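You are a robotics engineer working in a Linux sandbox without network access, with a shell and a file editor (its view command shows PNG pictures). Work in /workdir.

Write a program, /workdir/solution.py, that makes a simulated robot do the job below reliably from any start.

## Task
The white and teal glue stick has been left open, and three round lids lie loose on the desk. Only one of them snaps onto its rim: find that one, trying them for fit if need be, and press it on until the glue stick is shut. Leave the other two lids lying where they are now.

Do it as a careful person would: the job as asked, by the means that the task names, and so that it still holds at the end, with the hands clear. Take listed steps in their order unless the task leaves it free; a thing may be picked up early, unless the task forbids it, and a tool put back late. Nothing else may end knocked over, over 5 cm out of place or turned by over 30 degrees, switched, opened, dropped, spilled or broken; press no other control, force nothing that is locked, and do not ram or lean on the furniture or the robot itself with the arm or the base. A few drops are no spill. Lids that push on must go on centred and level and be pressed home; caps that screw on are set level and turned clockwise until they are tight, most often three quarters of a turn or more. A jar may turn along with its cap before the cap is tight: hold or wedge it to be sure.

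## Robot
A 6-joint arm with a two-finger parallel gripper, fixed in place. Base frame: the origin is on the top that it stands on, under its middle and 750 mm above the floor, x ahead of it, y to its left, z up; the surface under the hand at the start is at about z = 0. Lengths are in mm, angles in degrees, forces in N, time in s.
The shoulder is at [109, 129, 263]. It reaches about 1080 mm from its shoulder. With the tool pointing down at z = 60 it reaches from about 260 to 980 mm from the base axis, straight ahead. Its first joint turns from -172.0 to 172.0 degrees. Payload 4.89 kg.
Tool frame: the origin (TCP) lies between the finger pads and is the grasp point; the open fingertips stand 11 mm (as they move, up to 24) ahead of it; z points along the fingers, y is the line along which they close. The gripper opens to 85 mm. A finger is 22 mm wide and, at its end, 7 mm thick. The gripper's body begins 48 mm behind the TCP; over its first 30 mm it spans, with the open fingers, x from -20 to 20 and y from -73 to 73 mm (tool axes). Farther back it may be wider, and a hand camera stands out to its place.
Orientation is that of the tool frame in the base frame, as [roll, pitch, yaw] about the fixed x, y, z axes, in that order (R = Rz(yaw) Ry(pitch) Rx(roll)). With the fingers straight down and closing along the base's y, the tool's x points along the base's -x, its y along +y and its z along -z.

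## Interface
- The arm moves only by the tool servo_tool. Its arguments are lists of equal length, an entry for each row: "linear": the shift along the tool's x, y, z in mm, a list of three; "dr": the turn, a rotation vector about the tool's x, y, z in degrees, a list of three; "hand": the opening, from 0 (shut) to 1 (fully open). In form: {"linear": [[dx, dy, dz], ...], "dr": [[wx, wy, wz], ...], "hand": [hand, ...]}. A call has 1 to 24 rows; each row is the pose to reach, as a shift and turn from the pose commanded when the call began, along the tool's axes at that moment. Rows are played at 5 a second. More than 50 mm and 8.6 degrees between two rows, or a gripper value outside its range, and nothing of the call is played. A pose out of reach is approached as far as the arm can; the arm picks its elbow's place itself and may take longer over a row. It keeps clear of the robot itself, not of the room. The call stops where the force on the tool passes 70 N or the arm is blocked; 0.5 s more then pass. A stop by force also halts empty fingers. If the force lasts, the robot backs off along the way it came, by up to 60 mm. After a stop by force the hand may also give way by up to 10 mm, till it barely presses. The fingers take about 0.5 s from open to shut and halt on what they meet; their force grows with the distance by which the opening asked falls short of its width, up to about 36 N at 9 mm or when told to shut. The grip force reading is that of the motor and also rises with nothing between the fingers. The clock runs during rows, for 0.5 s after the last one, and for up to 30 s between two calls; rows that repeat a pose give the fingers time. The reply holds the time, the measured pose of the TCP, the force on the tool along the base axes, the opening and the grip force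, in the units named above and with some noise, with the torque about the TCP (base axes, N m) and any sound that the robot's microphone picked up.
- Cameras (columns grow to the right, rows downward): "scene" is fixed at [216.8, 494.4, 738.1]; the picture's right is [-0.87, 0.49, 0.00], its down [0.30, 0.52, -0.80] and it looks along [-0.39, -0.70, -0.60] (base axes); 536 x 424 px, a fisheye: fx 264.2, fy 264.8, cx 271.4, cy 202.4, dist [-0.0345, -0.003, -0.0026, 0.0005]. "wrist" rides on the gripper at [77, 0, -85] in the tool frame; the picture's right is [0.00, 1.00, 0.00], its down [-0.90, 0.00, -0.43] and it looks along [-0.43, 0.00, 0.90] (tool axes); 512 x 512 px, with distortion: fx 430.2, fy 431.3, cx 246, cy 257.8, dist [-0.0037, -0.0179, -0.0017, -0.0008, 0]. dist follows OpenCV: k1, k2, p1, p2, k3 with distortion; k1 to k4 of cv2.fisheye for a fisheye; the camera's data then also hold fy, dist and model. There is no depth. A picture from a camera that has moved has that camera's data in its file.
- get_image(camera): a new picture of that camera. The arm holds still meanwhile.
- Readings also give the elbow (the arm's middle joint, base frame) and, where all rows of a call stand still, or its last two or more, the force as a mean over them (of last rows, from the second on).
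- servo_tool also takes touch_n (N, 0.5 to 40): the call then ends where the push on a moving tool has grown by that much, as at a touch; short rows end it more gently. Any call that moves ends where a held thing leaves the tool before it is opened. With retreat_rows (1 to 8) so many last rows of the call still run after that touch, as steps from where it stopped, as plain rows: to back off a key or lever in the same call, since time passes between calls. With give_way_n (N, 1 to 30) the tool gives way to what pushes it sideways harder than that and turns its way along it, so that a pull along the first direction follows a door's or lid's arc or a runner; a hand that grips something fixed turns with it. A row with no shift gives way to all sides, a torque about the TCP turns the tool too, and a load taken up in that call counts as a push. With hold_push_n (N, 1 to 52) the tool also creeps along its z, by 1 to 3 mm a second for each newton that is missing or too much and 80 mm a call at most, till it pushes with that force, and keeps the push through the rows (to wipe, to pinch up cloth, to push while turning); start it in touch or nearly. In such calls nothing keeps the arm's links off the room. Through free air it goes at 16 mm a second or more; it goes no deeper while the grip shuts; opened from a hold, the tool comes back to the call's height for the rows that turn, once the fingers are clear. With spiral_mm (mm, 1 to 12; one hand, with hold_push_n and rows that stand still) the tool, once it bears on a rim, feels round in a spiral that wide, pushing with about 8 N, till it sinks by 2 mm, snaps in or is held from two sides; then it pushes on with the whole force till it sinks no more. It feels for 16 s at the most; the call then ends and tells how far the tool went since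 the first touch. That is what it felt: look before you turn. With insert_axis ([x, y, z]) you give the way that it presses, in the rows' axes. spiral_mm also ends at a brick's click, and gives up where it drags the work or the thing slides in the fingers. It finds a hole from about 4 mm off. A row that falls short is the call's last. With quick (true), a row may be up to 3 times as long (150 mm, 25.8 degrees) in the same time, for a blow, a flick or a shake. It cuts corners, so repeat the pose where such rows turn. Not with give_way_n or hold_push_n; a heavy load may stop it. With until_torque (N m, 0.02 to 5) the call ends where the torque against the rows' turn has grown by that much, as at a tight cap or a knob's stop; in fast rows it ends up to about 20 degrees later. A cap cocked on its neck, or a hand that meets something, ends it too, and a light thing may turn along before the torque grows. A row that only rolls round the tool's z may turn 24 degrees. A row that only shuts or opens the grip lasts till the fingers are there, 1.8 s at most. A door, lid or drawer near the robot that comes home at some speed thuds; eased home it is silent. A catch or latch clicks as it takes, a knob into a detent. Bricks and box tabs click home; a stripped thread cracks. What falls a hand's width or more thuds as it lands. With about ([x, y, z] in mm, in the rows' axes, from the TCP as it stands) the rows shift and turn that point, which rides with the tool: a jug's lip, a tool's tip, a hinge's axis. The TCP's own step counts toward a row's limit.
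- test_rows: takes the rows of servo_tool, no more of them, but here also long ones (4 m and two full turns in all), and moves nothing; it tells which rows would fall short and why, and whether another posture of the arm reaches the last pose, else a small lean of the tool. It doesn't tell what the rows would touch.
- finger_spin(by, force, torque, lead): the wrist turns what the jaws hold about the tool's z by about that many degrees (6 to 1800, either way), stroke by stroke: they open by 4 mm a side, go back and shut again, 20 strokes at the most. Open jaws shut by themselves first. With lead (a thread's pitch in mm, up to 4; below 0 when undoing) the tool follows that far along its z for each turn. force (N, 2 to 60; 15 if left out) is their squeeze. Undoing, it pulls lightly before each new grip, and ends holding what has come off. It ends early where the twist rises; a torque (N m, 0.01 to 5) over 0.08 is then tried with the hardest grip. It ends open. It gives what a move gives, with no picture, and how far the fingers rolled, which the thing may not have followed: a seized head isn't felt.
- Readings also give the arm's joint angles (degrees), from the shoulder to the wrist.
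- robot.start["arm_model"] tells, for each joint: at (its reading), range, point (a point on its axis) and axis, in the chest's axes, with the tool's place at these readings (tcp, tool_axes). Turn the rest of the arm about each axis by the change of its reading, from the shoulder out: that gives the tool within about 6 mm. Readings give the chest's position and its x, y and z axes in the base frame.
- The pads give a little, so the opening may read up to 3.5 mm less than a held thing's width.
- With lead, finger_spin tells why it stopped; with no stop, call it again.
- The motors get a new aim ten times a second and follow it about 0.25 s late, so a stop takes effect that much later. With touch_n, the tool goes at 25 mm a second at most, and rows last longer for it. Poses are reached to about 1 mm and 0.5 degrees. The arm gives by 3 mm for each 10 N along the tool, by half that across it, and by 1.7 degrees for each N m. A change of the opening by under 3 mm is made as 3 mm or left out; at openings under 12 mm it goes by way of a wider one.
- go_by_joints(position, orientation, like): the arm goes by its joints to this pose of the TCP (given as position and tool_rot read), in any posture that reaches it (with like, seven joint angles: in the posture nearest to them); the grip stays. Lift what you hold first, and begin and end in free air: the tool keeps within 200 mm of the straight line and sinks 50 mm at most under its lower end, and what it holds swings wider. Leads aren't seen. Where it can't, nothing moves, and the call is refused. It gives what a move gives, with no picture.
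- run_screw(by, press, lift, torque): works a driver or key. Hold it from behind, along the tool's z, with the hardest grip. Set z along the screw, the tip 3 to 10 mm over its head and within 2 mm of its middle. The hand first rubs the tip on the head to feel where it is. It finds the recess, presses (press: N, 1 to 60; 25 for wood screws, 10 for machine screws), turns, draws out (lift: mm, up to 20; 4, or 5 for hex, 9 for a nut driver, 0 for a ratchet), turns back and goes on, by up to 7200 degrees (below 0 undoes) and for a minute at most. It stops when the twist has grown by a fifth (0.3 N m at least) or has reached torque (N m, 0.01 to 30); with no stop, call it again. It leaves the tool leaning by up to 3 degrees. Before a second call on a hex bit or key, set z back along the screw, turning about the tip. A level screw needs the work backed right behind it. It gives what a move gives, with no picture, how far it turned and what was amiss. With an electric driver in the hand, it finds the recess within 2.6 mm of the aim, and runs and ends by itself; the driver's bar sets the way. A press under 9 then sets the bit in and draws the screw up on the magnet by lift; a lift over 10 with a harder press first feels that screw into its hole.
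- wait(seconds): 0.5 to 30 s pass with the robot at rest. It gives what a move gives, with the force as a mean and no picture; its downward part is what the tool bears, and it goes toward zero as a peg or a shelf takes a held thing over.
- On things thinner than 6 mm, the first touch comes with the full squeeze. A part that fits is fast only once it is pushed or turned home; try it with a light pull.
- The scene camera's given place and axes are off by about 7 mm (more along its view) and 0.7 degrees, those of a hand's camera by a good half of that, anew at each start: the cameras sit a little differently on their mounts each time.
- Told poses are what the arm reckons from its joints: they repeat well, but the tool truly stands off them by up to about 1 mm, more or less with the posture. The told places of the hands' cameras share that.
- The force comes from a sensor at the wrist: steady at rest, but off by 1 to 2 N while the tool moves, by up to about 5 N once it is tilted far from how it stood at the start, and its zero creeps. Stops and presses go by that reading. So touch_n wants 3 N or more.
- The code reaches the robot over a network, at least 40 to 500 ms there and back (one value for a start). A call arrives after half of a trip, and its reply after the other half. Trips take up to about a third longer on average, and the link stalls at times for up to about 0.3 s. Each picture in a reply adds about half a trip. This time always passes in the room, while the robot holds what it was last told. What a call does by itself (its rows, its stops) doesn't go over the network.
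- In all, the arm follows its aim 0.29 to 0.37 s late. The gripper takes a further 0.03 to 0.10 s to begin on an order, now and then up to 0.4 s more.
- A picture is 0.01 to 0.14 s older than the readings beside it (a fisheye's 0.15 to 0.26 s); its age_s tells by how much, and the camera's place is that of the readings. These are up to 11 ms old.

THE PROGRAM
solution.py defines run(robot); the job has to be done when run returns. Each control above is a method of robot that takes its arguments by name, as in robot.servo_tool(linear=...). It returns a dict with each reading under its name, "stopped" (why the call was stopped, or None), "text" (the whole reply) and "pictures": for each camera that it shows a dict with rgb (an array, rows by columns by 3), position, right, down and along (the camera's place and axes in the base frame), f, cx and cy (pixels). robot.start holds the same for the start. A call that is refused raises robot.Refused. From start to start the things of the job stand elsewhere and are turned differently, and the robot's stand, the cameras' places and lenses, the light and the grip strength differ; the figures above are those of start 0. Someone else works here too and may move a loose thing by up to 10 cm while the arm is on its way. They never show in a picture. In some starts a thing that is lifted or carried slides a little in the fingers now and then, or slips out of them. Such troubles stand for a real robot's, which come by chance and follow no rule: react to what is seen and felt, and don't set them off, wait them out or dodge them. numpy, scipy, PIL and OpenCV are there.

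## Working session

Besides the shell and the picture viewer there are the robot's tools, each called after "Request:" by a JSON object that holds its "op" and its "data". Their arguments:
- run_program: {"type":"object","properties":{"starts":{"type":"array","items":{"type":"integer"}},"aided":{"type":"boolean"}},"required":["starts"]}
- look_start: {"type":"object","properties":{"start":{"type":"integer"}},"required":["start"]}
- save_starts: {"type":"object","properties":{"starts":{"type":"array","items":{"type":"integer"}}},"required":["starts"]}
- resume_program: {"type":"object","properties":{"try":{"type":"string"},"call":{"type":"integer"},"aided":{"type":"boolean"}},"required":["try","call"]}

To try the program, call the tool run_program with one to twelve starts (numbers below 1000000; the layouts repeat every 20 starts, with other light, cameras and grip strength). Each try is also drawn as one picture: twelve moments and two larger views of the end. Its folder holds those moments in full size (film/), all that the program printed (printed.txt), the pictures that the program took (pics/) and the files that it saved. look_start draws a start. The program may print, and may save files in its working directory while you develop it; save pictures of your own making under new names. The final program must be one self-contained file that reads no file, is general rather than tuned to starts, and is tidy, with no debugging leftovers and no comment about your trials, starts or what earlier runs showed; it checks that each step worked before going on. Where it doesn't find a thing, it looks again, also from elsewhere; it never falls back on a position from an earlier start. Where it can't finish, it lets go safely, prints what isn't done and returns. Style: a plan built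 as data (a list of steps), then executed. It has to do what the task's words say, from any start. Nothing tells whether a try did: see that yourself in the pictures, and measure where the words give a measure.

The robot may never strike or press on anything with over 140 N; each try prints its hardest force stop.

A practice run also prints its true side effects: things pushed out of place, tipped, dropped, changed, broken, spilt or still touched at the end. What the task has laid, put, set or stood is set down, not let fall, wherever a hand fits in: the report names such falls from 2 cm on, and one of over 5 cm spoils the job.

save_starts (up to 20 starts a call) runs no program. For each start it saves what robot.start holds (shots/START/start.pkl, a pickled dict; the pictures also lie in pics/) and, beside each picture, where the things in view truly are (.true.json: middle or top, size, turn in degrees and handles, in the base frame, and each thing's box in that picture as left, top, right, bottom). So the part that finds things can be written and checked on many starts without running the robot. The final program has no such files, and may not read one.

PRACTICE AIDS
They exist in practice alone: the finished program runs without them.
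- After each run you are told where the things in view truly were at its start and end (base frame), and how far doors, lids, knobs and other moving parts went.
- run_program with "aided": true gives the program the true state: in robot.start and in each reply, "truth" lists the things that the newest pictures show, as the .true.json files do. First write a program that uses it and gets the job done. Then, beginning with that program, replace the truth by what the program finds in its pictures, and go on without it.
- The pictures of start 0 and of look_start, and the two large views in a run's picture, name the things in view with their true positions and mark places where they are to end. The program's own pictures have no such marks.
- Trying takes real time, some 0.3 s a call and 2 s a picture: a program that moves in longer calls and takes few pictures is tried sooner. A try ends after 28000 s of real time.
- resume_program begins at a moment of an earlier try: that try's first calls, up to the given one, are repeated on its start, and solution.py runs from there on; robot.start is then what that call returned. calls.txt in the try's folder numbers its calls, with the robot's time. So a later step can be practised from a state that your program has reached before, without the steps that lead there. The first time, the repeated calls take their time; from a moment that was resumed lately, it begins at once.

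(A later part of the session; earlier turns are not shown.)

```bash
cd /workdir/runs/002_start0; ls . pics; grep -v "^\[{" printed.txt | cut -c1-420 | sed 's/joint angles.*chest axes: [^;|]*//' | head -90; cat calls.txt | head -8 | cut -c1-200
```

```text
.:
calls.txt
film
film.png
pics
printed.txt
shots_e1.pkl
solution.py

pics:
000_scene.json
000_scene.png
000_wrist.json
000_wrist.png
002_wrist.json
002_wrist.png
004_wrist.json
004_wrist.png
007_wrist.json
007_wrist.png
011_wrist.json
011_wrist.png
014_wrist.json
014_wrist.png
017_wrist.json
017_wrist.png
019_wrist.json
019_wrist.png
021_wrist.json
021_wrist.png
024_wrist.json
024_wrist.png
026_wrist.json
026_wrist.png
028_wrist.json
028_wrist.png
031_wrist.json
031_wrist.png
044_wrist.json
044_wrist.png
047_wrist.json
047_wrist.png
050_wrist.json
050_wrist.png
first | clock: 1.9 ; position: [461.3, 51.1, 172.0] ; tool_rot: [-179.9, 0.0, 180.0] ; ft_force: [-0.4, 0.0, 0.6] ; wrist_torque: [0.0, -0.06, 0.02] ; gripper_width: 85.0 ; grasp_force: 0.0 ; 
taken ['stopped', 'text', 'taken', 'truth', 'pictures']
first | clock: 4.7 ; position: [476.4, 30.0, 173.1] ; tool_rot: [179.8, 0.1, -110.2] ; ft_force: [0.2, 0.4, 0.0] ; wrist_torque: [-0.06, 0.02, 0.0] ; gripper_width: 85.0 ; grasp_force: 0.0 ; 
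taken ['stopped', 'text', 'taken', 'truth', 'pictures']
first | clock: 9.4 ; position: [476.7, 72.1, 171.8] ; tool_rot: [-180.0, 0.3, 110.1] ; ft_force: [-0.1, -0.2, -0.1] ; wrist_torque: [0.04, -0.04, 0.01] ; gripper_width: 85.0 ; grasp_force: 0.0 ; 
taken ['stopped', 'text', 'taken', 'truth', 'pictures']
side | clock: 14.9 ; position: [454.5, -0.6, 113.3] ; tool_rot: [-179.8, 40.0, -120.2] ; ft_force: [0.3, 2.2, 0.9] ; wrist_torque: [-0.35, 0.02, -0.06] ; gripper_width: 85.0 ; grasp_force: 0.1 ; 
cap | clock: 19.3 ; position: [538.4, 9.6, 159.6] ; tool_rot: [179.9, 0.0, 180.0] ; ft_force: [-0.2, 0.4, 0.4] ; wrist_torque: [-0.07, -0.05, -0.01] ; gripper_width: 85.0 ; grasp_force: 0.0 ; 
cap | clock: 22.1 ; position: [559.3, 39.8, 161.0] ; tool_rot: [-179.8, 0.2, 109.7] ; ft_force: [-0.4, 0.1, -0.3] ; wrist_torque: [-0.02, -0.09, 0.02] ; gripper_width: 85.0 ; grasp_force: 0.1 ; 
down | clock: 26.2 ; position: [570.2, 9.8, 24.6] ; tool_rot: [179.9, -0.2, 154.9] ; ft_force: [-0.1, -0.1, 0.5] ; wrist_torque: [0.01, -0.02, 0.01] ; gripper_width: 51.1 ; grasp_force: 0.1 ; 
grip | clock: 28.4 ; position: [570.2, 9.8, 24.6] ; tool_rot: [179.9, 0.2, 155.2] ; ft_force: [0.3, 0.0, 0.4] ; mean force: [0.03, 0.2, 0.49] ; wrist_torque: [0.0, 0.02, 0.0] ; gripper_width: 24.5 ; grasp_force: 35.8 ; joint angles: [-14.2, 32.3, 0.0, 122.9, 155.4, 89.9, 10.6] ; elbow: [281.9, -48.8, 622.1] ; joints allow a turn about the tool's z of: [160.0, -180.0] ; chest position: [-0.1, 0.1, 262.8] ; chest axes:
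lift | clock: 30.4 ; position: [569.8, 10.1, 139.9] ; tool_rot: [179.9, 0.1, 155.3] ; ft_force: [0.2, 0.4, -0.5] ; wrist_torque: [-0.05, 0.0, -0.02] ; gripper_width: 24.5 ; grasp_force: 36.8 ; 
over | clock: 32.3 ; position: [484.3, 51.5, 140.3] ; tool_rot: [179.9, 0.1, 155.2] ; ft_force: [0.4, -0.1, -0.1] ; wrist_torque: [0.03, 0.04, 0.0] ; gripper_width: 24.5 ; grasp_force: 35.8 ; 
over | clock: 33.7 ; position: [484.3, 50.8, 114.8] ; tool_rot: [179.9, 0.2, 155.2] ; ft_force: [0.4, 0.2, 0.3] ; wrist_torque: [-0.03, 0.06, 0.02] ; gripper_width: 24.5 ; grasp_force: 35.6 ; 
z110 | clock: 35.1 ; position: [484.3, 50.8, 110.8] ; tool_rot: [179.9, 0.2, 155.2] ; ft_force: [0.4, 0.2, 0.6] ; mean force: [0.43, 0.24, 0.36] ; wrist_torque: [-0.02, 0.04, 0.02] ; gripper_width: 24.5 ; grasp_force: 35.8 ; joint angles: [-11.5, 11.9, 0.0, 134.4, 146.5, 89.9, 13.3] ; elbow: [146.9, -10.9, 679.0] ; joints allow a turn about the tool's z of: [160.0, -180.0] ; chest position: [-0.1, 0.1, 262.8] ; chest
z107 | clock: 36.4 ; position: [483.6, 51.2, 106.7] ; tool_rot: [179.9, 0.2, 155.2] ; ft_force: [0.2, 0.2, 0.4] ; mean force: [0.28, 0.23, 0.53] ; wrist_torque: [-0.02, 0.03, 0.01] ; gripper_width: 24.5 ; grasp_force: 35.9 ; joint angles: [-11.5, 12.5, 0.0, 134.7, 147.4, 89.9, 13.3] ; elbow: [151.1, -10.9, 678.2] ; joints allow a turn about the tool's z of: [160.0, -180.0] ; chest position: [-0.1, 0.1, 262.8] ; chest
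z104 | clock: 37.8 ; position: [484.1, 51.0, 103.9] ; tool_rot: [179.9, 0.2, 155.2] ; ft_force: [0.3, 0.5, 0.6] ; mean force: [0.21, 0.35, 0.54] ; wrist_torque: [-0.07, 0.03, 0.01] ; gripper_width: 24.5 ; grasp_force: 36.1 ; joint angles: [-11.5, 13.0, 0.0, 134.8, 148.0, 89.9, 13.3] ; elbow: [154.9, -12.1, 676.9] ; joints allow a turn about the tool's z of: [160.0, -180.0] ; chest position: [-0.1, 0.1, 262.8] ; chest
z101 | clock: 39.1 ; position: [484.1, 50.8, 100.4] ; tool_rot: [179.9, 0.2, 155.2] ; ft_force: [0.2, 0.3, 0.8] ; mean force: [0.19, 0.26, 0.58] ; wrist_torque: [-0.04, 0.0, 0.02] ; gripper_width: 24.5 ; grasp_force: 35.9 ; joint angles: [-11.5, 13.5, 0.0, 134.9, 148.6, 89.9, 13.3] ; elbow: [159.0, -13.0, 676.2] ; joints allow a turn about the tool's z of: [160.0, -180.0] ; chest position: [-0.1, 0.1, 262.8] ; chest 
z98 | clock: 40.4 ; position: [484.0, 50.7, 98.7] ; tool_rot: [179.9, 0.2, 155.2] ; ft_force: [0.3, 0.4, 0.3] ; mean force: [0.24, 0.24, 0.58] ; wrist_torque: [-0.08, 0.0, 0.02] ; gripper_width: 24.5 ; grasp_force: 35.2 ; joint angles: [-11.5, 13.8, 0.0, 135.0, 149.0, 89.9, 13.3] ; elbow: [161.0, -13.0, 675.9] ; joints allow a turn about the tool's z of: [160.0, -180.0] ; chest position: [-0.1, 0.1, 262.8] ; chest ax
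z95 | clock: 41.8 ; position: [483.4, 51.3, 94.7] ; tool_rot: [179.9, 0.2, 155.2] ; ft_force: [0.3, 0.2, 0.6] ; mean force: [0.23, 0.1, 0.62] ; wrist_torque: [-0.04, 0.01, 0.01] ; gripper_width: 24.5 ; grasp_force: 35.5 ; joint angles: [-11.5, 14.4, 0.0, 135.2, 149.8, 89.9, 13.3] ; elbow: [164.8, -14.0, 675.0] ; joints allow a turn about the tool's z of: [160.0, -180.0] ; chest position: [-0.1, 0.1, 262.8] ; chest ax
z92 | clock: 43.1 ; position: [484.2, 50.8, 92.0] ; tool_rot: [179.9, 0.2, 155.2] ; ft_force: [0.3, 0.3, 0.4] ; mean force: [0.3, 0.18, 0.45] ; wrist_torque: [-0.02, 0.02, 0.03] ; gripper_width: 24.5 ; grasp_force: 36.1 ; joint angles: [-11.5, 14.9, 0.0, 135.2, 150.3, 89.9, 13.3] ; elbow: [169.0, -15.1, 674.0] ; joints allow a turn about the tool's z of: [160.0, -180.0] ; chest position: [-0.1, 0.1, 262.8] ; chest ax
z89 | clock: 44.4 ; position: [484.1, 51.1, 89.0] ; tool_rot: [179.9, 0.2, 155.2] ; ft_force: [0.2, -0.1, 0.6] ; mean force: [0.24, 0.07, 0.42] ; wrist_torque: [0.03, 0.0, 0.01] ; gripper_width: 24.5 ; grasp_force: 35.8 ; joint angles: [-11.5, 15.5, 0.0, 135.3, 150.9, 89.9, 13.3] ; elbow: [171.8, -15.9, 673.1] ; joints allow a turn about the tool's z of: [160.0, -180.0] ; chest position: [-0.1, 0.1, 262.8] ; chest ax
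z86 | clock: 45.7 ; position: [484.7, 50.7, 87.7] ; tool_rot: [179.9, 0.2, 155.2] ; ft_force: [-0.2, -0.1, 5.5] ; mean force: [-0.23, 0.25, 5.06] ; wrist_torque: [0.02, 0.01, 0.03] ; gripper_width: 24.5 ; grasp_force: 35.8 ; joint angles: [-11.5, 15.7, 0.0, 135.3, 151.2, 89.9, 13.3] ; elbow: [174.0, -15.9, 671.8] ; joints allow a turn about the tool's z of: [160.0, -180.0] ; chest position: [-0.1, 0.1, 262.8] ; chest
z83 | clock: 46.9 ; position: [484.3, 50.8, 86.6] ; tool_rot: [179.9, 0.2, 155.2] ; ft_force: [0.2, -0.3, 1.6] ; mean force: [-1.15, -0.46, 12.76] ; wrist_torque: [-0.02, 0.02, 0.02] ; gripper_width: 24.5 ; grasp_force: 36.2 ; joint angles: [-11.5, 15.9, 0.0, 135.3, 151.4, 90.0, 13.3] ; elbow: [174.9, -16.1, 672.1] ; joints allow a turn about the tool's z of: [160.0, -180.0] ; chest position: [-0.1, 0.1, 262.8] ; che
press | clock: 64.3 ; position: [484.9, 47.6, 86.4] ; tool_rot: [179.7, 0.6, 154.7] ; ft_force: [2.3, 1.6, 8.0] ; mean force: [-0.06, 0.29, 8.1] ; wrist_torque: [0.02, -0.05, 0.0] ; gripper_width: 24.5 ; grasp_force: 35.9 ; joint angles: [-11.9, 15.8, 0.0, 135.7, 152.2, 89.9, 13.4] ; elbow: [175.0, -17.1, 671.9] ; joints allow a turn about the tool's z of: [160.0, -180.0] ; the tool went since the first touch: [0.3, 
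open | clock: 66.6 ; position: [484.8, 47.6, 86.6] ; tool_rot: [179.7, 0.6, 154.7] ; ft_force: [0.2, 0.7, 0.4] ; mean force: [0.51, 0.61, 0.32] ; wrist_torque: [-0.09, 0.04, 0.0] ; gripper_width: 59.5 ; grasp_force: 0.1 ; joint angles: [-11.9, 15.8, 0.0, 135.7, 152.1, 89.9, 13.4] ; elbow: [175.0, -17.1, 671.9] ; joints allow a turn about the tool's z of: [160.0, -180.0] ; chest position: [-0.1, 0.1, 262.8] ; chest ax
1 1.9 s servo_tool
2 2.0 s get_image
3 4.7 s servo_tool
4 4.8 s get_image
5 9.4 s servo_tool
6 9.4 s get_image
7 12.2 s servo_tool
8 14.9 s servo_tool
```

View /workdir/runs/002_start0/film.png

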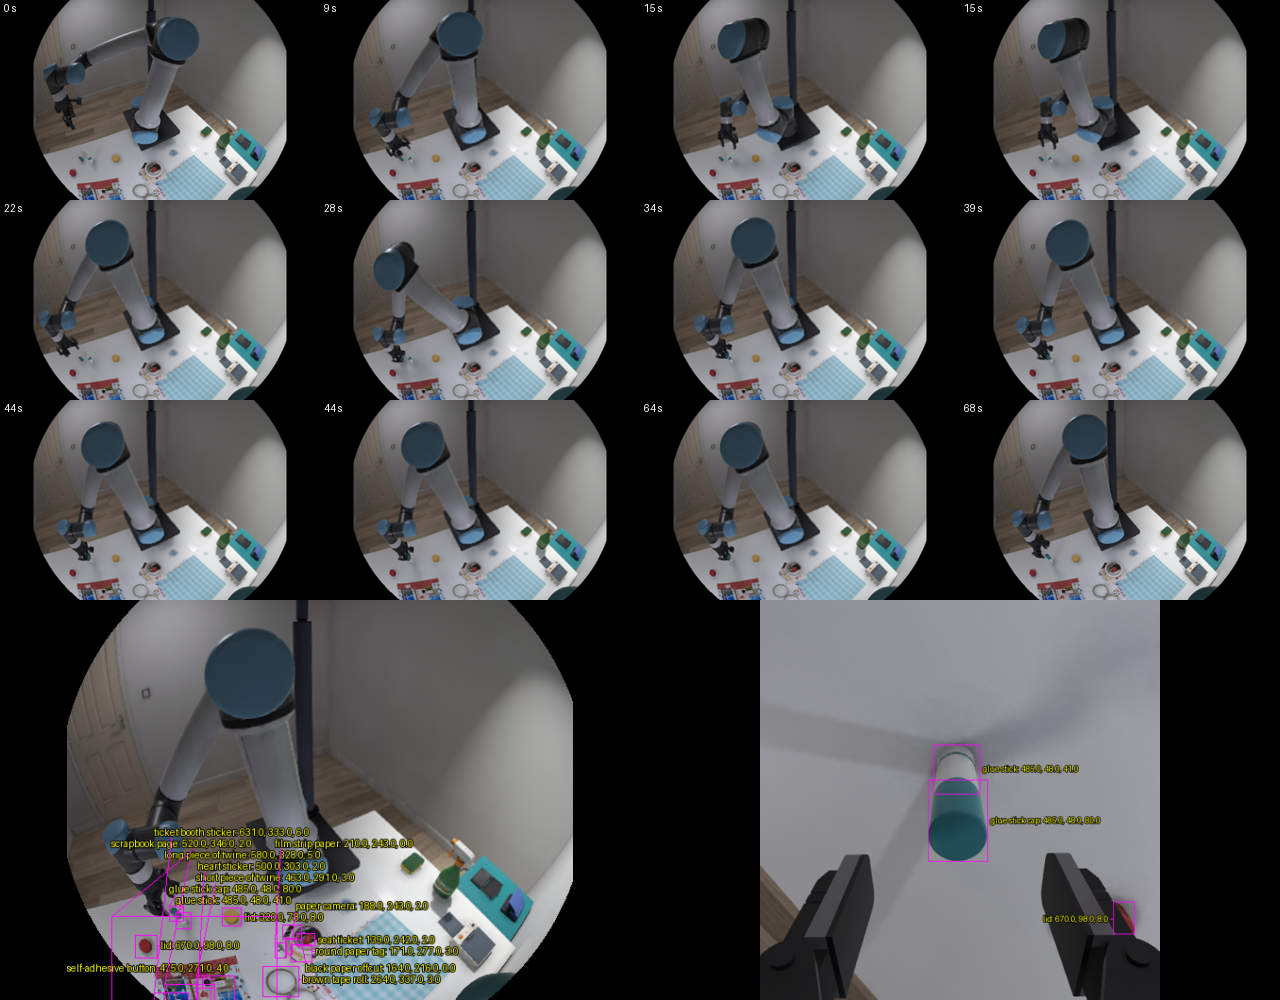

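```bash
cd /workdir/runs/002_start0; grep -E "^(z83|z86|press)" printed.txt | sed 's/joint angles[^;]*;//; s/chest[^;|]*//g'; python3 -c "
import pickle,cv2,numpy as np
S=pickle.load(open('shots_e1.pkl','rb'))
ims=[]
for i,(t,r) in enumerate(S):
    im=r['pictures']['wrist']['rgb'][:,:,::-1].copy(); cv2.putText(im,f'{i} {t}',(10,30),0,1,(0,255,255),2); ims.append(im)
    print(i,t,[ (x['name'],x['centre'],x['foot_top_z'],x['tilt']) for x in r['truth'] if 'glue' in x['name']])
ims+=[ims[0]*0]*(16-len(ims))
cv2.imwrite('/tmp/a.jpg',np.vstack([np.hstack(ims[i:i+4]) for i in range(0,16,4)]))
im=S[3][1]['pictures']['wrist']['rgb'][:,:,::-1]
im2=S[0][1]['pictures']['wrist']['rgb'][:,:,::-1]
cv2.imwrite('/tmp/b.png',np.hstack([cv2.resize(x[130:370,170:330],None,fx=4,fy=4,interpolation=cv2.INTER_CUBIC) for x in (im,im2)]))
"
```

```text
z86 | clock: 45.7 ; position: [484.7, 50.7, 87.7] ; tool_rot: [179.9, 0.2, 155.2] ; ft_force: [-0.2, -0.1, 5.5] ; mean force: [-0.23, 0.25, 5.06] ; wrist_torque: [0.02, 0.01, 0.03] ; gripper_width: 24.5 ; grasp_force: 35.8 ;  elbow: [174.0, -15.9, 671.8] ; joints allow a turn about the tool's z of: [160.0, -180.0] ; ; | keys 
z83 | clock: 46.9 ; position: [484.3, 50.8, 86.6] ; tool_rot: [179.9, 0.2, 155.2] ; ft_force: [0.2, -0.3, 1.6] ; mean force: [-1.15, -0.46, 12.76] ; wrist_torque: [-0.02, 0.02, 0.02] ; gripper_width: 24.5 ; grasp_force: 36.2 ;  elbow: [174.9, -16.1, 672.1] ; joints allow a turn about the tool's z of: [160.0, -180.0] ; ; ; heard: snap ; stopped in row 3: the force on the tool changed by as much as was asked; the commanded pose now lies on the row's line, as far along as the tool got | keys 
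press | clock: 64.3 ; position: [484.9, 47.6, 86.4] ; tool_rot: [179.7, 0.6, 154.7] ; ft_force: [2.3, 1.6, 8.0] ; mean force: [-0.06, 0.29, 8.1] ; wrist_torque: [0.02, -0.05, 0.0] ; gripper_width: 24.5 ; grasp_force: 35.9 ;  elbow: [175.0, -17.1, 671.9] ; joints allow a turn about the tool's z of: [160.0, -180.0] ; the tool went since the first touch: [0.3, -3.0, 0.0] ; ; | keys 
0 stick [('glue stick', [484.0, 51.0, 41.0], [0.0, 82.0], 0), ('glue stick cap', [570.0, 10.0, 18.0], [0.0, 35.0], 0)]
1 stick [('glue stick', [484.0, 51.0, 41.0], [0.0, 82.0], 0), ('glue stick cap', [570.0, 10.0, 18.0], [0.0, 35.0], 0)]
2 stick [('glue stick', [484.0, 51.0, 41.0], [0.0, 82.0], 0), ('glue stick cap', [570.0, 10.0, 18.0], [0.0, 35.0], 0)]
3 side [('glue stick', [484.0, 51.0, 41.0], [0.0, 82.0], 0), ('glue stick cap', [570.0, 10.0, 18.0], [0.0, 35.0], 0)]
4 cap [('glue stick', [484.0, 51.0, 41.0], [0.0, 82.0], 0), ('glue stick cap', [570.0, 10.0, 18.0], [0.0, 35.0], 0)]
5 cap [('glue stick', [484.0, 51.0, 41.0], [0.0, 82.0], 0), ('glue stick cap', [570.0, 10.0, 18.0], [0.0, 35.0], 0)]
6 above [('glue stick', [484.0, 51.0, 41.0], [0.0, 82.0], 0), ('glue stick cap', [570.0, 10.0, 18.0], [0.0, 35.0], 0)]
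7 around [('glue stick', [484.0, 51.0, 41.0], [0.0, 82.0], 0), ('glue stick cap', [570.0, 10.0, 18.0], [0.0, 35.0], 0)]
8 grip [('glue stick', [484.0, 51.0, 41.0], [0.0, 82.0], 0), ('glue stick cap', [570.0, 10.0, 18.0], [0.0, 35.0], 0)]
9 lift [('glue stick', [484.0, 51.0, 41.0], [0.0, 82.0], 0), ('glue stick cap', [570.0, 10.0, 133.0], [115.0, 151.0], 0)]
10 over [('glue stick', [484.0, 51.0, 41.0], [0.0, 82.0], 0), ('glue stick cap', [484.0, 52.0, 133.0], [116.0, 151.0], 0)]
11 over [('glue stick', [484.0, 51.0, 41.0], [0.0, 82.0], 0), ('glue stick cap', [484.0, 51.0, 108.0], [90.0, 126.0], 0)]
12 touch [('glue stick', [484.0, 51.0, 41.0], [0.0, 82.0], 0), ('glue stick cap', [484.0, 51.0, 80.0], [62.0, 97.0], 0)]
13 pressed [('glue stick', [485.0, 48.0, 41.0], [0.0, 82.0], 1), ('glue stick cap', [485.0, 48.0, 80.0], [62.0, 97.0], 1)]
14 end [('glue stick', [485.0, 48.0, 41.0], [0.0, 82.0], 0), ('glue stick cap', [485.0, 48.0, 80.0], [62.0, 97.0], 0)]
```

View /tmp/a.jpg

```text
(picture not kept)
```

View /tmp/b.png

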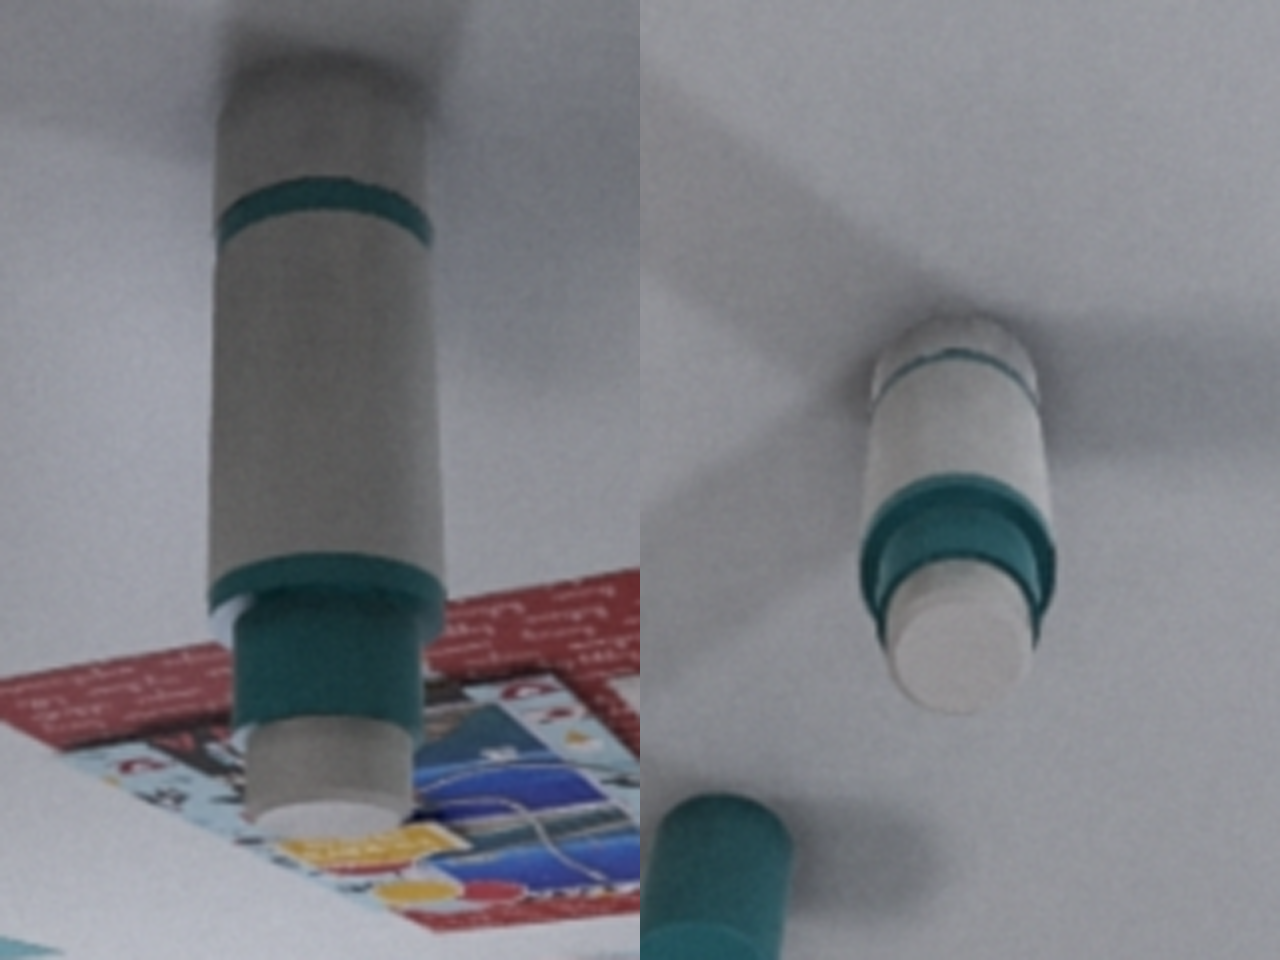

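```bash
cd /workdir; python3 -c "
import pickle,cv2,numpy as np,json
for s in range(20):
    d=pickle.load(open(f'shots/{s}/start.pkl','rb')); w=d['pictures']['wrist']
    t=json.load(open(f'shots/{s}/pics/000_wrist.true.json'))
    o=''
    for th in t['things']:
        if th['name']=='glue stick cap' and 'box' in th:
            l,tp,r,b=th['box']; x,y=(l+r)//2,(tp+b)//2
            if 5<x<507 and 5<y<507:
                im=w['rgb'].astype(float)
                o=f'cap {im[y-3:y+4,x-3:x+4].mean((0,1)).round()} desk {np.median(im[max(0,y-50):y+50,max(0,x-50):x+50].reshape(-1,3),0)}'
    from scipy.spatial.transform import Rotation as Rot
    R=Rot.from_euler('xyz',d['tool_rot'],degrees=True).as_matrix()
    print(s,w['model'],w['f'],w['cx'],w['cy'],w['rgb'].shape[:2],w['dist'][:2],(R.T@(w['position']-d['position'])).round(1),(R.T@w['along']).round(3),o)
S=pickle.load(open('runs/002_start0/shots_e1.pkl','rb'))
print({k:v for k,v in S[0][1].items() if k not in('pictures','truth')})
print({k:v for k,v in S[0][1]['pictures']['wrist'].items() if k!='rgb'})
"
```

```text
0 radial 430.2 246.0 257.8 (512, 512) [-0.0037 -0.0179] [ 77.5  -0.1 -84.4] [-0.431  0.001  0.903] cap [37. 82. 91.] desk [137. 138. 143.]
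1 radial 430.2 246.0 257.8 (512, 512) [-0.0037 -0.0179] [ 77.9  -0.4 -84.4] [-0.431  0.001  0.902] 
2 radial 430.2 246.0 257.8 (512, 512) [-0.0037 -0.0179] [ 77.5   0.6 -84.7] [-0.428  0.     0.904] 
3 radial 430.2 246.0 257.8 (512, 512) [-0.0037 -0.0179] [ 77.6   0.3 -84.3] [-0.429 -0.001  0.903] cap [39. 86. 91.] desk [137. 136. 135.]
4 radial 430.2 246.0 257.8 (512, 512) [-0.0037 -0.0179] [ 77.6  -1.1 -84.6] [-0.431 -0.001  0.902] 
5 radial 430.2 246.0 257.8 (512, 512) [-0.0037 -0.0179] [ 77.4   0.1 -84.5] [-0.43   0.002  0.903] 
6 radial 430.2 246.0 257.8 (512, 512) [-0.0037 -0.0179] [ 76.3   0.4 -84.7] [-0.429 -0.     0.903] 
7 radial 430.2 246.0 257.8 (512, 512) [-0.0037 -0.0179] [ 76.4  -0.2 -84.6] [-0.432  0.001  0.902] 
8 radial 430.2 246.0 257.8 (512, 512) [-0.0037 -0.0179] [ 77.2  -1.1 -84.6] [-0.431 -0.     0.902] cap [ 38.  90. 101.] desk [136. 146. 154.]
9 radial 430.2 246.0 257.8 (512, 512) [-0.0037 -0.0179] [ 77.   -1.  -84.5] [-0.431 -0.002  0.902] 
10 radial 430.2 246.0 257.8 (512, 512) [-0.0037 -0.0179] [ 77.2  -0.8 -84.4] [-0.43  -0.     0.903] cap [40. 84. 88.] desk [141. 136. 133.]
11 radial 430.2 246.0 257.8 (512, 512) [-0.0037 -0.0179] [ 77.4   0.7 -84.4] [-0.43   0.001  0.903] cap [ 53. 105. 112.] desk [169. 167. 168.]
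12 radial 430.2 246.0 257.8 (512, 512) [-0.0037 -0.0179] [ 76.9   0.9 -84.7] [-0.43   0.001  0.903] 
13 radial 430.2 246.0 257.8 (512, 512) [-0.0037 -0.0179] [ 77.4  -0.2 -84.3] [-0.431 -0.     0.902] cap [ 47.  96. 105.] desk [156. 156. 161.]
14 radial 430.2 246.0 257.8 (512, 512) [-0.0037 -0.0179] [ 77.    0.9 -84.7] [-0.43  -0.001  0.903] cap [47. 89. 93.] desk [139. 137. 136.]
15 radial 430.2 246.0 257.8 (512, 512) [-0.0037 -0.0179] [ 75.8   0.2 -84.4] [-0.431 -0.     0.902] 
16 radial 430.2 246.0 257.8 (512, 512) [-0.0037 -0.0179] [ 76.6  -0.4 -84.6] [-0.431 -0.001  0.903] cap [34. 77. 86.] desk [122. 120. 125.]
17 radial 430.2 246.0 257.8 (512, 512) [-0.0037 -0.0179] [ 76.1   0.4 -84.6] [-0.43  -0.     0.903] cap [ 57. 110. 118.] desk [178. 171. 172.]
18 radial 430.2 246.0 257.8 (512, 512) [-0.0037 -0.0179] [ 77.7  -0.8 -84.4] [-0.431 -0.     0.902] cap [35. 75. 80.] desk [131. 127. 126.]
19 radial 430.2 246.0 257.8 (512, 512) [-0.0037 -0.0179] [ 77.    1.  -84.4] [-0.431  0.002  0.902] cap [54. 94. 98.] desk [138. 138. 137.]
{'stopped': None, 'text': 'taken', 'taken': ''}
{'position': array([383.6,  51. , 256.5]), 'right': array([ 1.0e-04,  1.0e+00, -1.3e-03]), 'down': array([9.020e-01, 4.000e-04, 4.319e-01]), 'along': array([ 0.4319, -0.0012, -0.902 ]), 'f': 430.2, 'cx': 246.0, 'cy': 257.8, 'fy': 431.3, 'dist': array([-0.0037, -0.0179, -0.0017, -0.0008,  0.    ]), 'model': 'radial', 'age_s': 0.032}
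```

```bash
cd /workdir; cat > dev/vision.py <<'EOF'
from dataclasses import dataclass, replace

import cv2
import numpy as np
from scipy import ndimage
from scipy.optimize import least_squares
from scipy.spatial.transform import Rotation

UP = np.array([0.0, 0.0, 1.0])

# Round things are stacks of cylinders: (radius, from height, to height, colour), in mm.
PALE, TEAL = 1, 2
CAP_RADIUS, CAP_HEIGHT = 12.5, 35.3
RIM_Z, GLUE_TOP_Z = 62.0, 82.0
CAP = ((CAP_RADIUS, 0.0, CAP_HEIGHT, TEAL),)
BARREL = ((12.5, 0.0, 14.0, PALE), (12.5, 14.0, 17.0, TEAL), (12.5, 17.0, 59.0, PALE),
          (12.5, 59.0, RIM_Z, TEAL))
OPEN_STICK = BARREL + ((10.0, RIM_Z, 73.5, TEAL), (9.0, 73.5, GLUE_TOP_Z, PALE))
SHUT_STICK = BARREL + ((CAP_RADIUS, RIM_Z, RIM_Z + CAP_HEIGHT, TEAL),)


def unit(v):
    return v / np.linalg.norm(v, axis=-1, keepdims=True)


def turn(rotvec_deg):
    return Rotation.from_rotvec(rotvec_deg, degrees=True).as_matrix()


def heading(deg):
    return np.array([np.cos(np.radians(deg)), np.sin(np.radians(deg)), 0.0])


def bearing(v):
    return float(np.degrees(np.arctan2(v[1], v[0])))


@dataclass(frozen=True, eq=False)
class Body:
    """A round thing: its shape, the middle of its lower end, and its axis."""
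    shape: tuple
    foot: np.ndarray
    axis: np.ndarray

    @property
    def middle(self):
        return self.foot + self.axis * self.shape[-1][2] / 2

    def shifted(self, by):
        return replace(self, foot=self.foot + by)

    def across(self):
        """Two unit vectors square to the axis and to each other."""
        a = unit(np.cross(self.axis, np.eye(3)[np.argmin(np.abs(self.axis))]))
        return a, np.cross(self.axis, a)

    def trace(self, eye, rays):
        """The colour that each ray from the eye meets first; 0 where it misses."""
        frame = np.column_stack([*self.across(), self.axis])
        o, d = (eye - self.foot) @ frame, rays @ frame
        a = np.maximum(d[:, 0] ** 2 + d[:, 1] ** 2, 1e-12)
        b = d[:, :2] @ o[:2]
        dz = np.where(np.abs(d[:, 2]) < 1e-9, 1e-9, d[:, 2])
        nearest, colours = np.full(len(d), np.inf), np.zeros(len(d), int)
        for radius, low, high, colour in self.shape:
            root = b * b - a * (o[:2] @ o[:2] - radius ** 2)
            half = np.sqrt(np.maximum(root, 0))
            ends = (low - o[2]) / dz, (high - o[2]) / dz
            enter = np.maximum((-b - half) / a, np.minimum(*ends))
            leave = np.minimum((-b + half) / a, np.maximum(*ends))
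            hit = (root > 0) & (enter < leave) & (enter > 0) & (enter < nearest)
            nearest[hit], colours[hit] = enter[hit], colour
        return colours

    def lines(self, eye):
        """Points and tangents on the circles and the side lines of all parts."""
        a, b = self.across()
        angles = np.linspace(0, 2 * np.pi, 60, endpoint=False)[:, None]
        out, round_ = np.cos(angles) * a + np.sin(angles) * b, np.cos(angles) * b - np.sin(angles) * a
        x, y = (eye - self.foot) @ a, (eye - self.foot) @ b
        points, tangents = [], []
        for radius, height in {(r, z) for r, low, high, _ in self.shape for z in (low, high)}:
            points.append(self.foot + height * self.axis + radius * out)
            tangents.append(round_)
        for radius, low, high, _ in self.shape:
            if np.hypot(x, y) > radius:
                heights = np.arange(low + 1, high - 0.9, 2.0)[:, None]
                for side in (-1, 1):
                    angle = np.arctan2(y, x) + side * np.arccos(radius / np.hypot(x, y))
                    points.append(self.foot + heights * self.axis
                                  + radius * (np.cos(angle) * a + np.sin(angle) * b))
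                    tangents.append(np.tile(self.axis, (len(heights), 1)))
        return np.vstack(points), np.vstack(tangents)


class View:
    """A wrist picture. `mount` is the camera's shift and turn from its told place, in its own axes."""

    def __init__(self, picture, mount):
        self.told_eye = np.array(picture["position"], float)
        self.told_axes = Rotation.from_matrix(
            np.column_stack([picture[k] for k in ("right", "down", "along")])).as_matrix()
        self.lens = np.array([[picture["f"], 0, picture["cx"]],
                              [0, picture.get("fy", picture["f"]), picture["cy"]], [0, 0, 1.0]])
        self.dist = np.array(picture.get("dist", np.zeros(5)), float)
        self.set_mount(mount)

        rgb = picture["rgb"].astype(np.float32)
        grey = rgb[(np.ptp(rgb, axis=2) < 0.2 * rgb.max(axis=2)) & (rgb.min(axis=2) > 60)
                   & (rgb.max(axis=2) < 250)]
        if len(grey) > 0.1 * rgb[..., 0].size:
            cast = np.median(grey / grey.mean(axis=1, keepdims=True), axis=0)
            rgb = rgb / cast.astype(np.float32)
        self.red = cv2.GaussianBlur(rgb[..., 0], (0, 0), 0.6)
        smooth = cv2.GaussianBlur(rgb, (0, 0), 1.0)
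        r, g, b = np.moveaxis(smooth, 2, 0)
        self.value = smooth.max(axis=2)
        self.saturation = np.ptp(smooth, axis=2) / (self.value + 10)
        self.teal = (g - r > 0.24 * g + 3) & (np.abs(b - 1.05 * g) < 0.33 * (g - r) + 2)

    def set_mount(self, mount):
        self.eye = self.told_eye + self.told_axes @ mount[:3]
        self.axes = self.told_axes @ turn(mount[3:])

    def project(self, points):
        local = (np.atleast_2d(points) - self.eye) @ self.axes
        x, y = np.clip(local[:, :2] / np.maximum(local[:, 2:], 1.0), -1.2, 1.2).T
        k1, k2, p1, p2, k3 = self.dist
        r2 = x * x + y * y
        scale = 1 + r2 * (k1 + r2 * (k2 + r2 * k3))
        bent = np.column_stack([x * scale + 2 * p1 * x * y + p2 * (r2 + 2 * x * x),
                                y * scale + 2 * p2 * x * y + p1 * (r2 + 2 * y * y)])
        return bent * np.diag(self.lens)[:2] + self.lens[:2, 2]

    def rays(self, pixels):
        flat = cv2.undistortPoints(np.asarray(pixels, float).reshape(-1, 1, 2), self.lens, self.dist)
        return np.column_stack([flat[:, 0], np.ones(len(flat))]) @ self.axes.T

    def on_level(self, pixels, z):
        rays = self.rays(pixels)
        return self.eye + rays * ((z - self.eye[2]) / np.minimum(rays[:, 2:], -1e-3))

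    def inside(self, pixels, margin=0):
        size = np.array(self.teal.shape[::-1])
        return np.all((pixels >= margin) & (pixels <= size - 1 - margin), axis=-1)

    def draw(self, body, margin=5):
        """The pixels round a body, and the colour that it would give each of them."""
        outline = self.project(body.lines(self.eye)[0])
        last = np.array(self.teal.shape[::-1]) - 1
        low = np.clip(outline.min(axis=0) - margin, 0, last).astype(int)
        high = np.clip(outline.max(axis=0) + margin, 0, last).astype(int)
        pixels = np.mgrid[low[0]:high[0] + 1, low[1]:high[1] + 1].reshape(2, -1).T
        return pixels, body.trace(self.eye, self.rays(pixels))

    def match(self, body):
        """How well the picture's colours agree with a body, from 0 to 1."""
        pixels, colours = self.draw(body)
        at = pixels[:, 1], pixels[:, 0]
        seen, drawn = self.teal[at], colours == TEAL
        score = (seen & drawn).sum() / max((seen | drawn).sum(), 1)
        if (colours == PALE).any():
            score *= np.mean(self.saturation[at][colours == PALE] < 0.3)
        return float(score)

    def edges(self, body, reach):
        """Where the teal outline of a body is found, within `reach` pixels of where it is expected.

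        Gives the points of the body, the outline's normals, the pixels found, and the share found.
        """
        points, tangents = body.lines(self.eye)
        pixels = self.project(points)
        along = self.project(points + 0.1 * tangents) - pixels
        normals = unit(along[:, ::-1] * [1, -1] + 1e-9)
        steps = np.array([-2.5, -1.2, -0.25, 0.25, 1.2, 2.5])
        probes = pixels[:, None] + steps[:, None] * normals[:, None]
        teal = body.trace(self.eye, self.rays(probes)).reshape(len(points), -1) == TEAL
        outward = np.all(teal == (steps < 0), axis=1)
        inward = np.all(teal == (steps > 0), axis=1)
        normals[inward] *= -1
        keep = (outward | inward) & self.inside(pixels, 4)
        points, pixels, normals = points[keep], pixels[keep], normals[keep]
        if not len(points):
            return points, normals, pixels, 0.0

        def sample(image, offsets):
            at = pixels[:, None] + offsets[..., None] * normals[:, None]
            return ndimage.map_coordinates(image, [at[..., 1], at[..., 0]], order=1, mode="nearest")

        offsets = np.arange(-reach, reach + 0.1, 0.25)
        teal = self.teal.astype(np.float32)
        rise = sample(self.red, offsets + 0.75) - sample(self.red, offsets - 0.75)
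        rise *= (sample(teal, offsets - 2.0) > 0.5) & (sample(teal, offsets + 2.5) < 0.5)
        found, good = offsets[rise.argmax(axis=1)][:, None], rise.max(axis=1) > 6
        window = np.arange(-2.0, 2.1, 0.25)
        for _ in range(2):
            rise = sample(self.red, found + window + 0.5) - sample(self.red, found + window - 0.5)
            weights = np.maximum(rise - 0.3 * rise.max(axis=1, keepdims=True), 0) + 1e-6
            found = found + (weights @ window / weights.sum(axis=1))[:, None]
        return points[good], normals[good], (pixels + found * normals)[good], float(good.mean())

    def misfit(self, points, normals, pixels):
        return np.sum((self.project(points) - pixels) * normals, axis=1)
EOF
cat > dev/t1.py <<'EOF'
import sys,pickle; sys.path.insert(0,'dev')
from vision import *
S=pickle.load(open('runs/002_start0/shots_e1.pkl','rb'))
V=[View(r['pictures']['wrist'],np.zeros(6)) for t,r in S]
obs=[(i,'s') for i in (0,1,2,3,4,5,10,11)]+[(i,'c') for i in (0,1,2,3,4,5,6,7)]
def shapes(x):
    cr,ch,c0,c1,nr,n1,gr,b0,b1,br=x
    return ((cr,0,ch,TEAL),), ((br,0,b0,PALE),(br,b0,b1,TEAL),(br,b1,c0,PALE),(br,c0,c1,TEAL),(nr,c1,n1,TEAL),(gr,n1,82,PALE))
x=np.r_[np.zeros(6),484,51,570,10, 12.5,35.3,59,62,10,73.5,9,14,17,12.5, 0]
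def bodies(x):
    c,s=shapes(x[10:20]); return {'s':Body(s,np.r_[x[6:8],0],UP),'c':Body(c,np.r_[x[8:10],0],UP)}
for it,reach in enumerate([12,8,5,3,2,2,2]):
    B=bodies(x); E=[]
    for i,k in obs:
        V[i].set_mount(x[:6]); p,n,q,sh=V[i].edges(B[k],reach)
        l=p-B[k].foot; r=np.hypot(l[:,0],l[:,1])
        idx=np.arange(10,20)
        ridx=np.array([10 if k=='c' else [14,16,19][np.argmin(abs(x[[14,16,19]]-a))] for a in r],int)
        zi=[11] if k=='c' else [12,13,15,17,18]
        zidx=np.array([ zi[np.argmin(abs(x[zi]-z))] if np.min(abs(x[zi]-z))<1e-6 else -1 for z in l[:,2]],int)
        E.append((i,k,l[:,:2]/r[:,None],l[:,2],ridx,zidx,n,q,sh))
    x0=x.copy()
    def res(x,parts=False):
        o=[];B=bodies(x)
        for i,k,u,z,ri,zi,n,q,sh in E:
            V[i].set_mount(x[:6])
            p=B[k].foot+np.c_[u*x[ri][:,None],np.where(zi>=0,x[zi],z)]
            o.append(V[i].misfit(p,n,q)+x[20])
        if parts: return o
        return np.concatenate(o+[(x[10:]-x0[10:])*(100 if it<2 else .3)])
    x=least_squares(res,x,loss='soft_l1',f_scale=.3).x
    print(x.round(2))
for e,r in zip(E,res(x,True)): print(e[0],e[1],len(r),round(e[-1],2),np.sqrt(np.mean(r**2)).round(2),round(V[e[0]].match(bodies(x)[e[1]]),2))
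ims=[]
for e in E:
    i=e[0]; im=cv2.resize(S[i][1]['pictures']['wrist']['rgb'][:,:,::-1],None,fx=3,fy=3,interpolation=cv2.INTER_CUBIC)
    for q in e[7]: cv2.circle(im,tuple(((q+.5)*3).astype(int)),1,(0,0,255),-1)
    c=((e[7].mean(0))*3).astype(int); im=cv2.copyMakeBorder(im,200,200,200,200,0)
    ims.append(im[c[1]+40:c[1]+360,c[0]+40:c[0]+360])
cv2.imwrite('/tmp/a.jpg',np.vstack([np.hstack(ims[i:i+4]) for i in range(0,16,4)]))
EOF
python3 dev/t1.py
```

```text
[-1.4700e+00 -1.4000e-01  9.6200e+00  2.5000e-01 -8.0000e-02  3.0000e-01
  4.8366e+02  5.0440e+01  5.6971e+02  9.4300e+00  1.2060e+01  3.5130e+01
  5.9000e+01  6.2000e+01  1.0000e+01  7.3500e+01  8.0200e+00  1.4000e+01
  1.7000e+01  1.1870e+01 -0.0000e+00]
[-1.4300e+00 -8.0000e-02  1.0040e+01  2.5000e-01 -1.1000e-01  4.1000e-01
  4.8369e+02  5.0350e+01  5.6963e+02  9.3500e+00  1.2100e+01  3.5130e+01
  5.9000e+01  6.2000e+01  1.0000e+01  7.3510e+01  8.1100e+00  1.4000e+01
  1.7000e+01  1.1880e+01 -0.0000e+00]
[-1.4800e+00 -4.0000e-02  9.9900e+00  2.6000e-01 -1.0000e-01  4.1000e-01
  4.8366e+02  5.0330e+01  5.6965e+02  9.3200e+00  1.2430e+01  3.4960e+01
  5.8790e+01  6.1820e+01  9.8000e+00  7.4150e+01  8.0800e+00  1.5460e+01
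  2.0170e+01  1.2140e+01 -5.3000e-01]
[-1.5000e+00 -2.0000e-02  9.9700e+00  2.7000e-01 -1.0000e-01  4.1000e-01
  4.8365e+02  5.0330e+01  5.6965e+02  9.3100e+00  1.2460e+01  3.4960e+01
  5.8790e+01  6.1880e+01  9.6900e+00  7.4190e+01  8.0700e+00  1.5410e+01
  2.0140e+01  1.2160e+01 -5.9000e-01]
[-1.5200e+00 -4.0000e-02  9.9800e+00  2.6000e-01 -9.0000e-02  4.1000e-01
  4.8365e+02  5.0330e+01  5.6964e+02  9.3200e+00  1.2450e+01  3.4940e+01
  5.8780e+01  6.1920e+01  9.6400e+00  7.4170e+01  8.0800e+00  1.5410e+01
  2.0110e+01  1.2150e+01 -5.6000e-01]
[-1.5200e+00 -4.0000e-02  9.9800e+00  2.6000e-01 -9.0000e-02  4.1000e-01
  4.8365e+02  5.0320e+01  5.6964e+02  9.3100e+00  1.2450e+01  3.4950e+01
  5.8780e+01  6.1990e+01  9.6400e+00  7.4170e+01  8.0800e+00  1.5410e+01
  2.0110e+01  1.2140e+01 -5.5000e-01]
[-1.5200e+00 -4.0000e-02  9.9700e+00  2.6000e-01 -9.0000e-02  4.1000e-01
  4.8365e+02  5.0330e+01  5.6964e+02  9.3100e+00  1.2450e+01  3.4950e+01
  5.8780e+01  6.2020e+01  9.6400e+00  7.4170e+01  8.0800e+00  1.5410e+01
  2.0100e+01  1.2130e+01 -5.4000e-01]
0 s 80 0.71 0.43 0.72
1 s 78 0.69 0.23 0.71
2 s 71 0.65 0.29 0.67
3 s 105 0.68 0.48 0.73
4 s 92 0.94 0.33 0.74
5 s 82 0.75 0.24 0.74
10 s 82 0.69 0.5 0.72
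11 s 88 0.7 0.79 0.23
0 c 101 1.0 0.34 0.89
1 c 97 0.97 0.54 0.87
2 c 101 1.0 0.29 0.9
3 c 99 1.0 0.39 0.91
4 c 84 0.84 0.67 0.86
5 c 87 0.88 0.47 0.87
6 c 79 0.81 0.65 0.88
7 c 64 0.65 0.57 0.91
```

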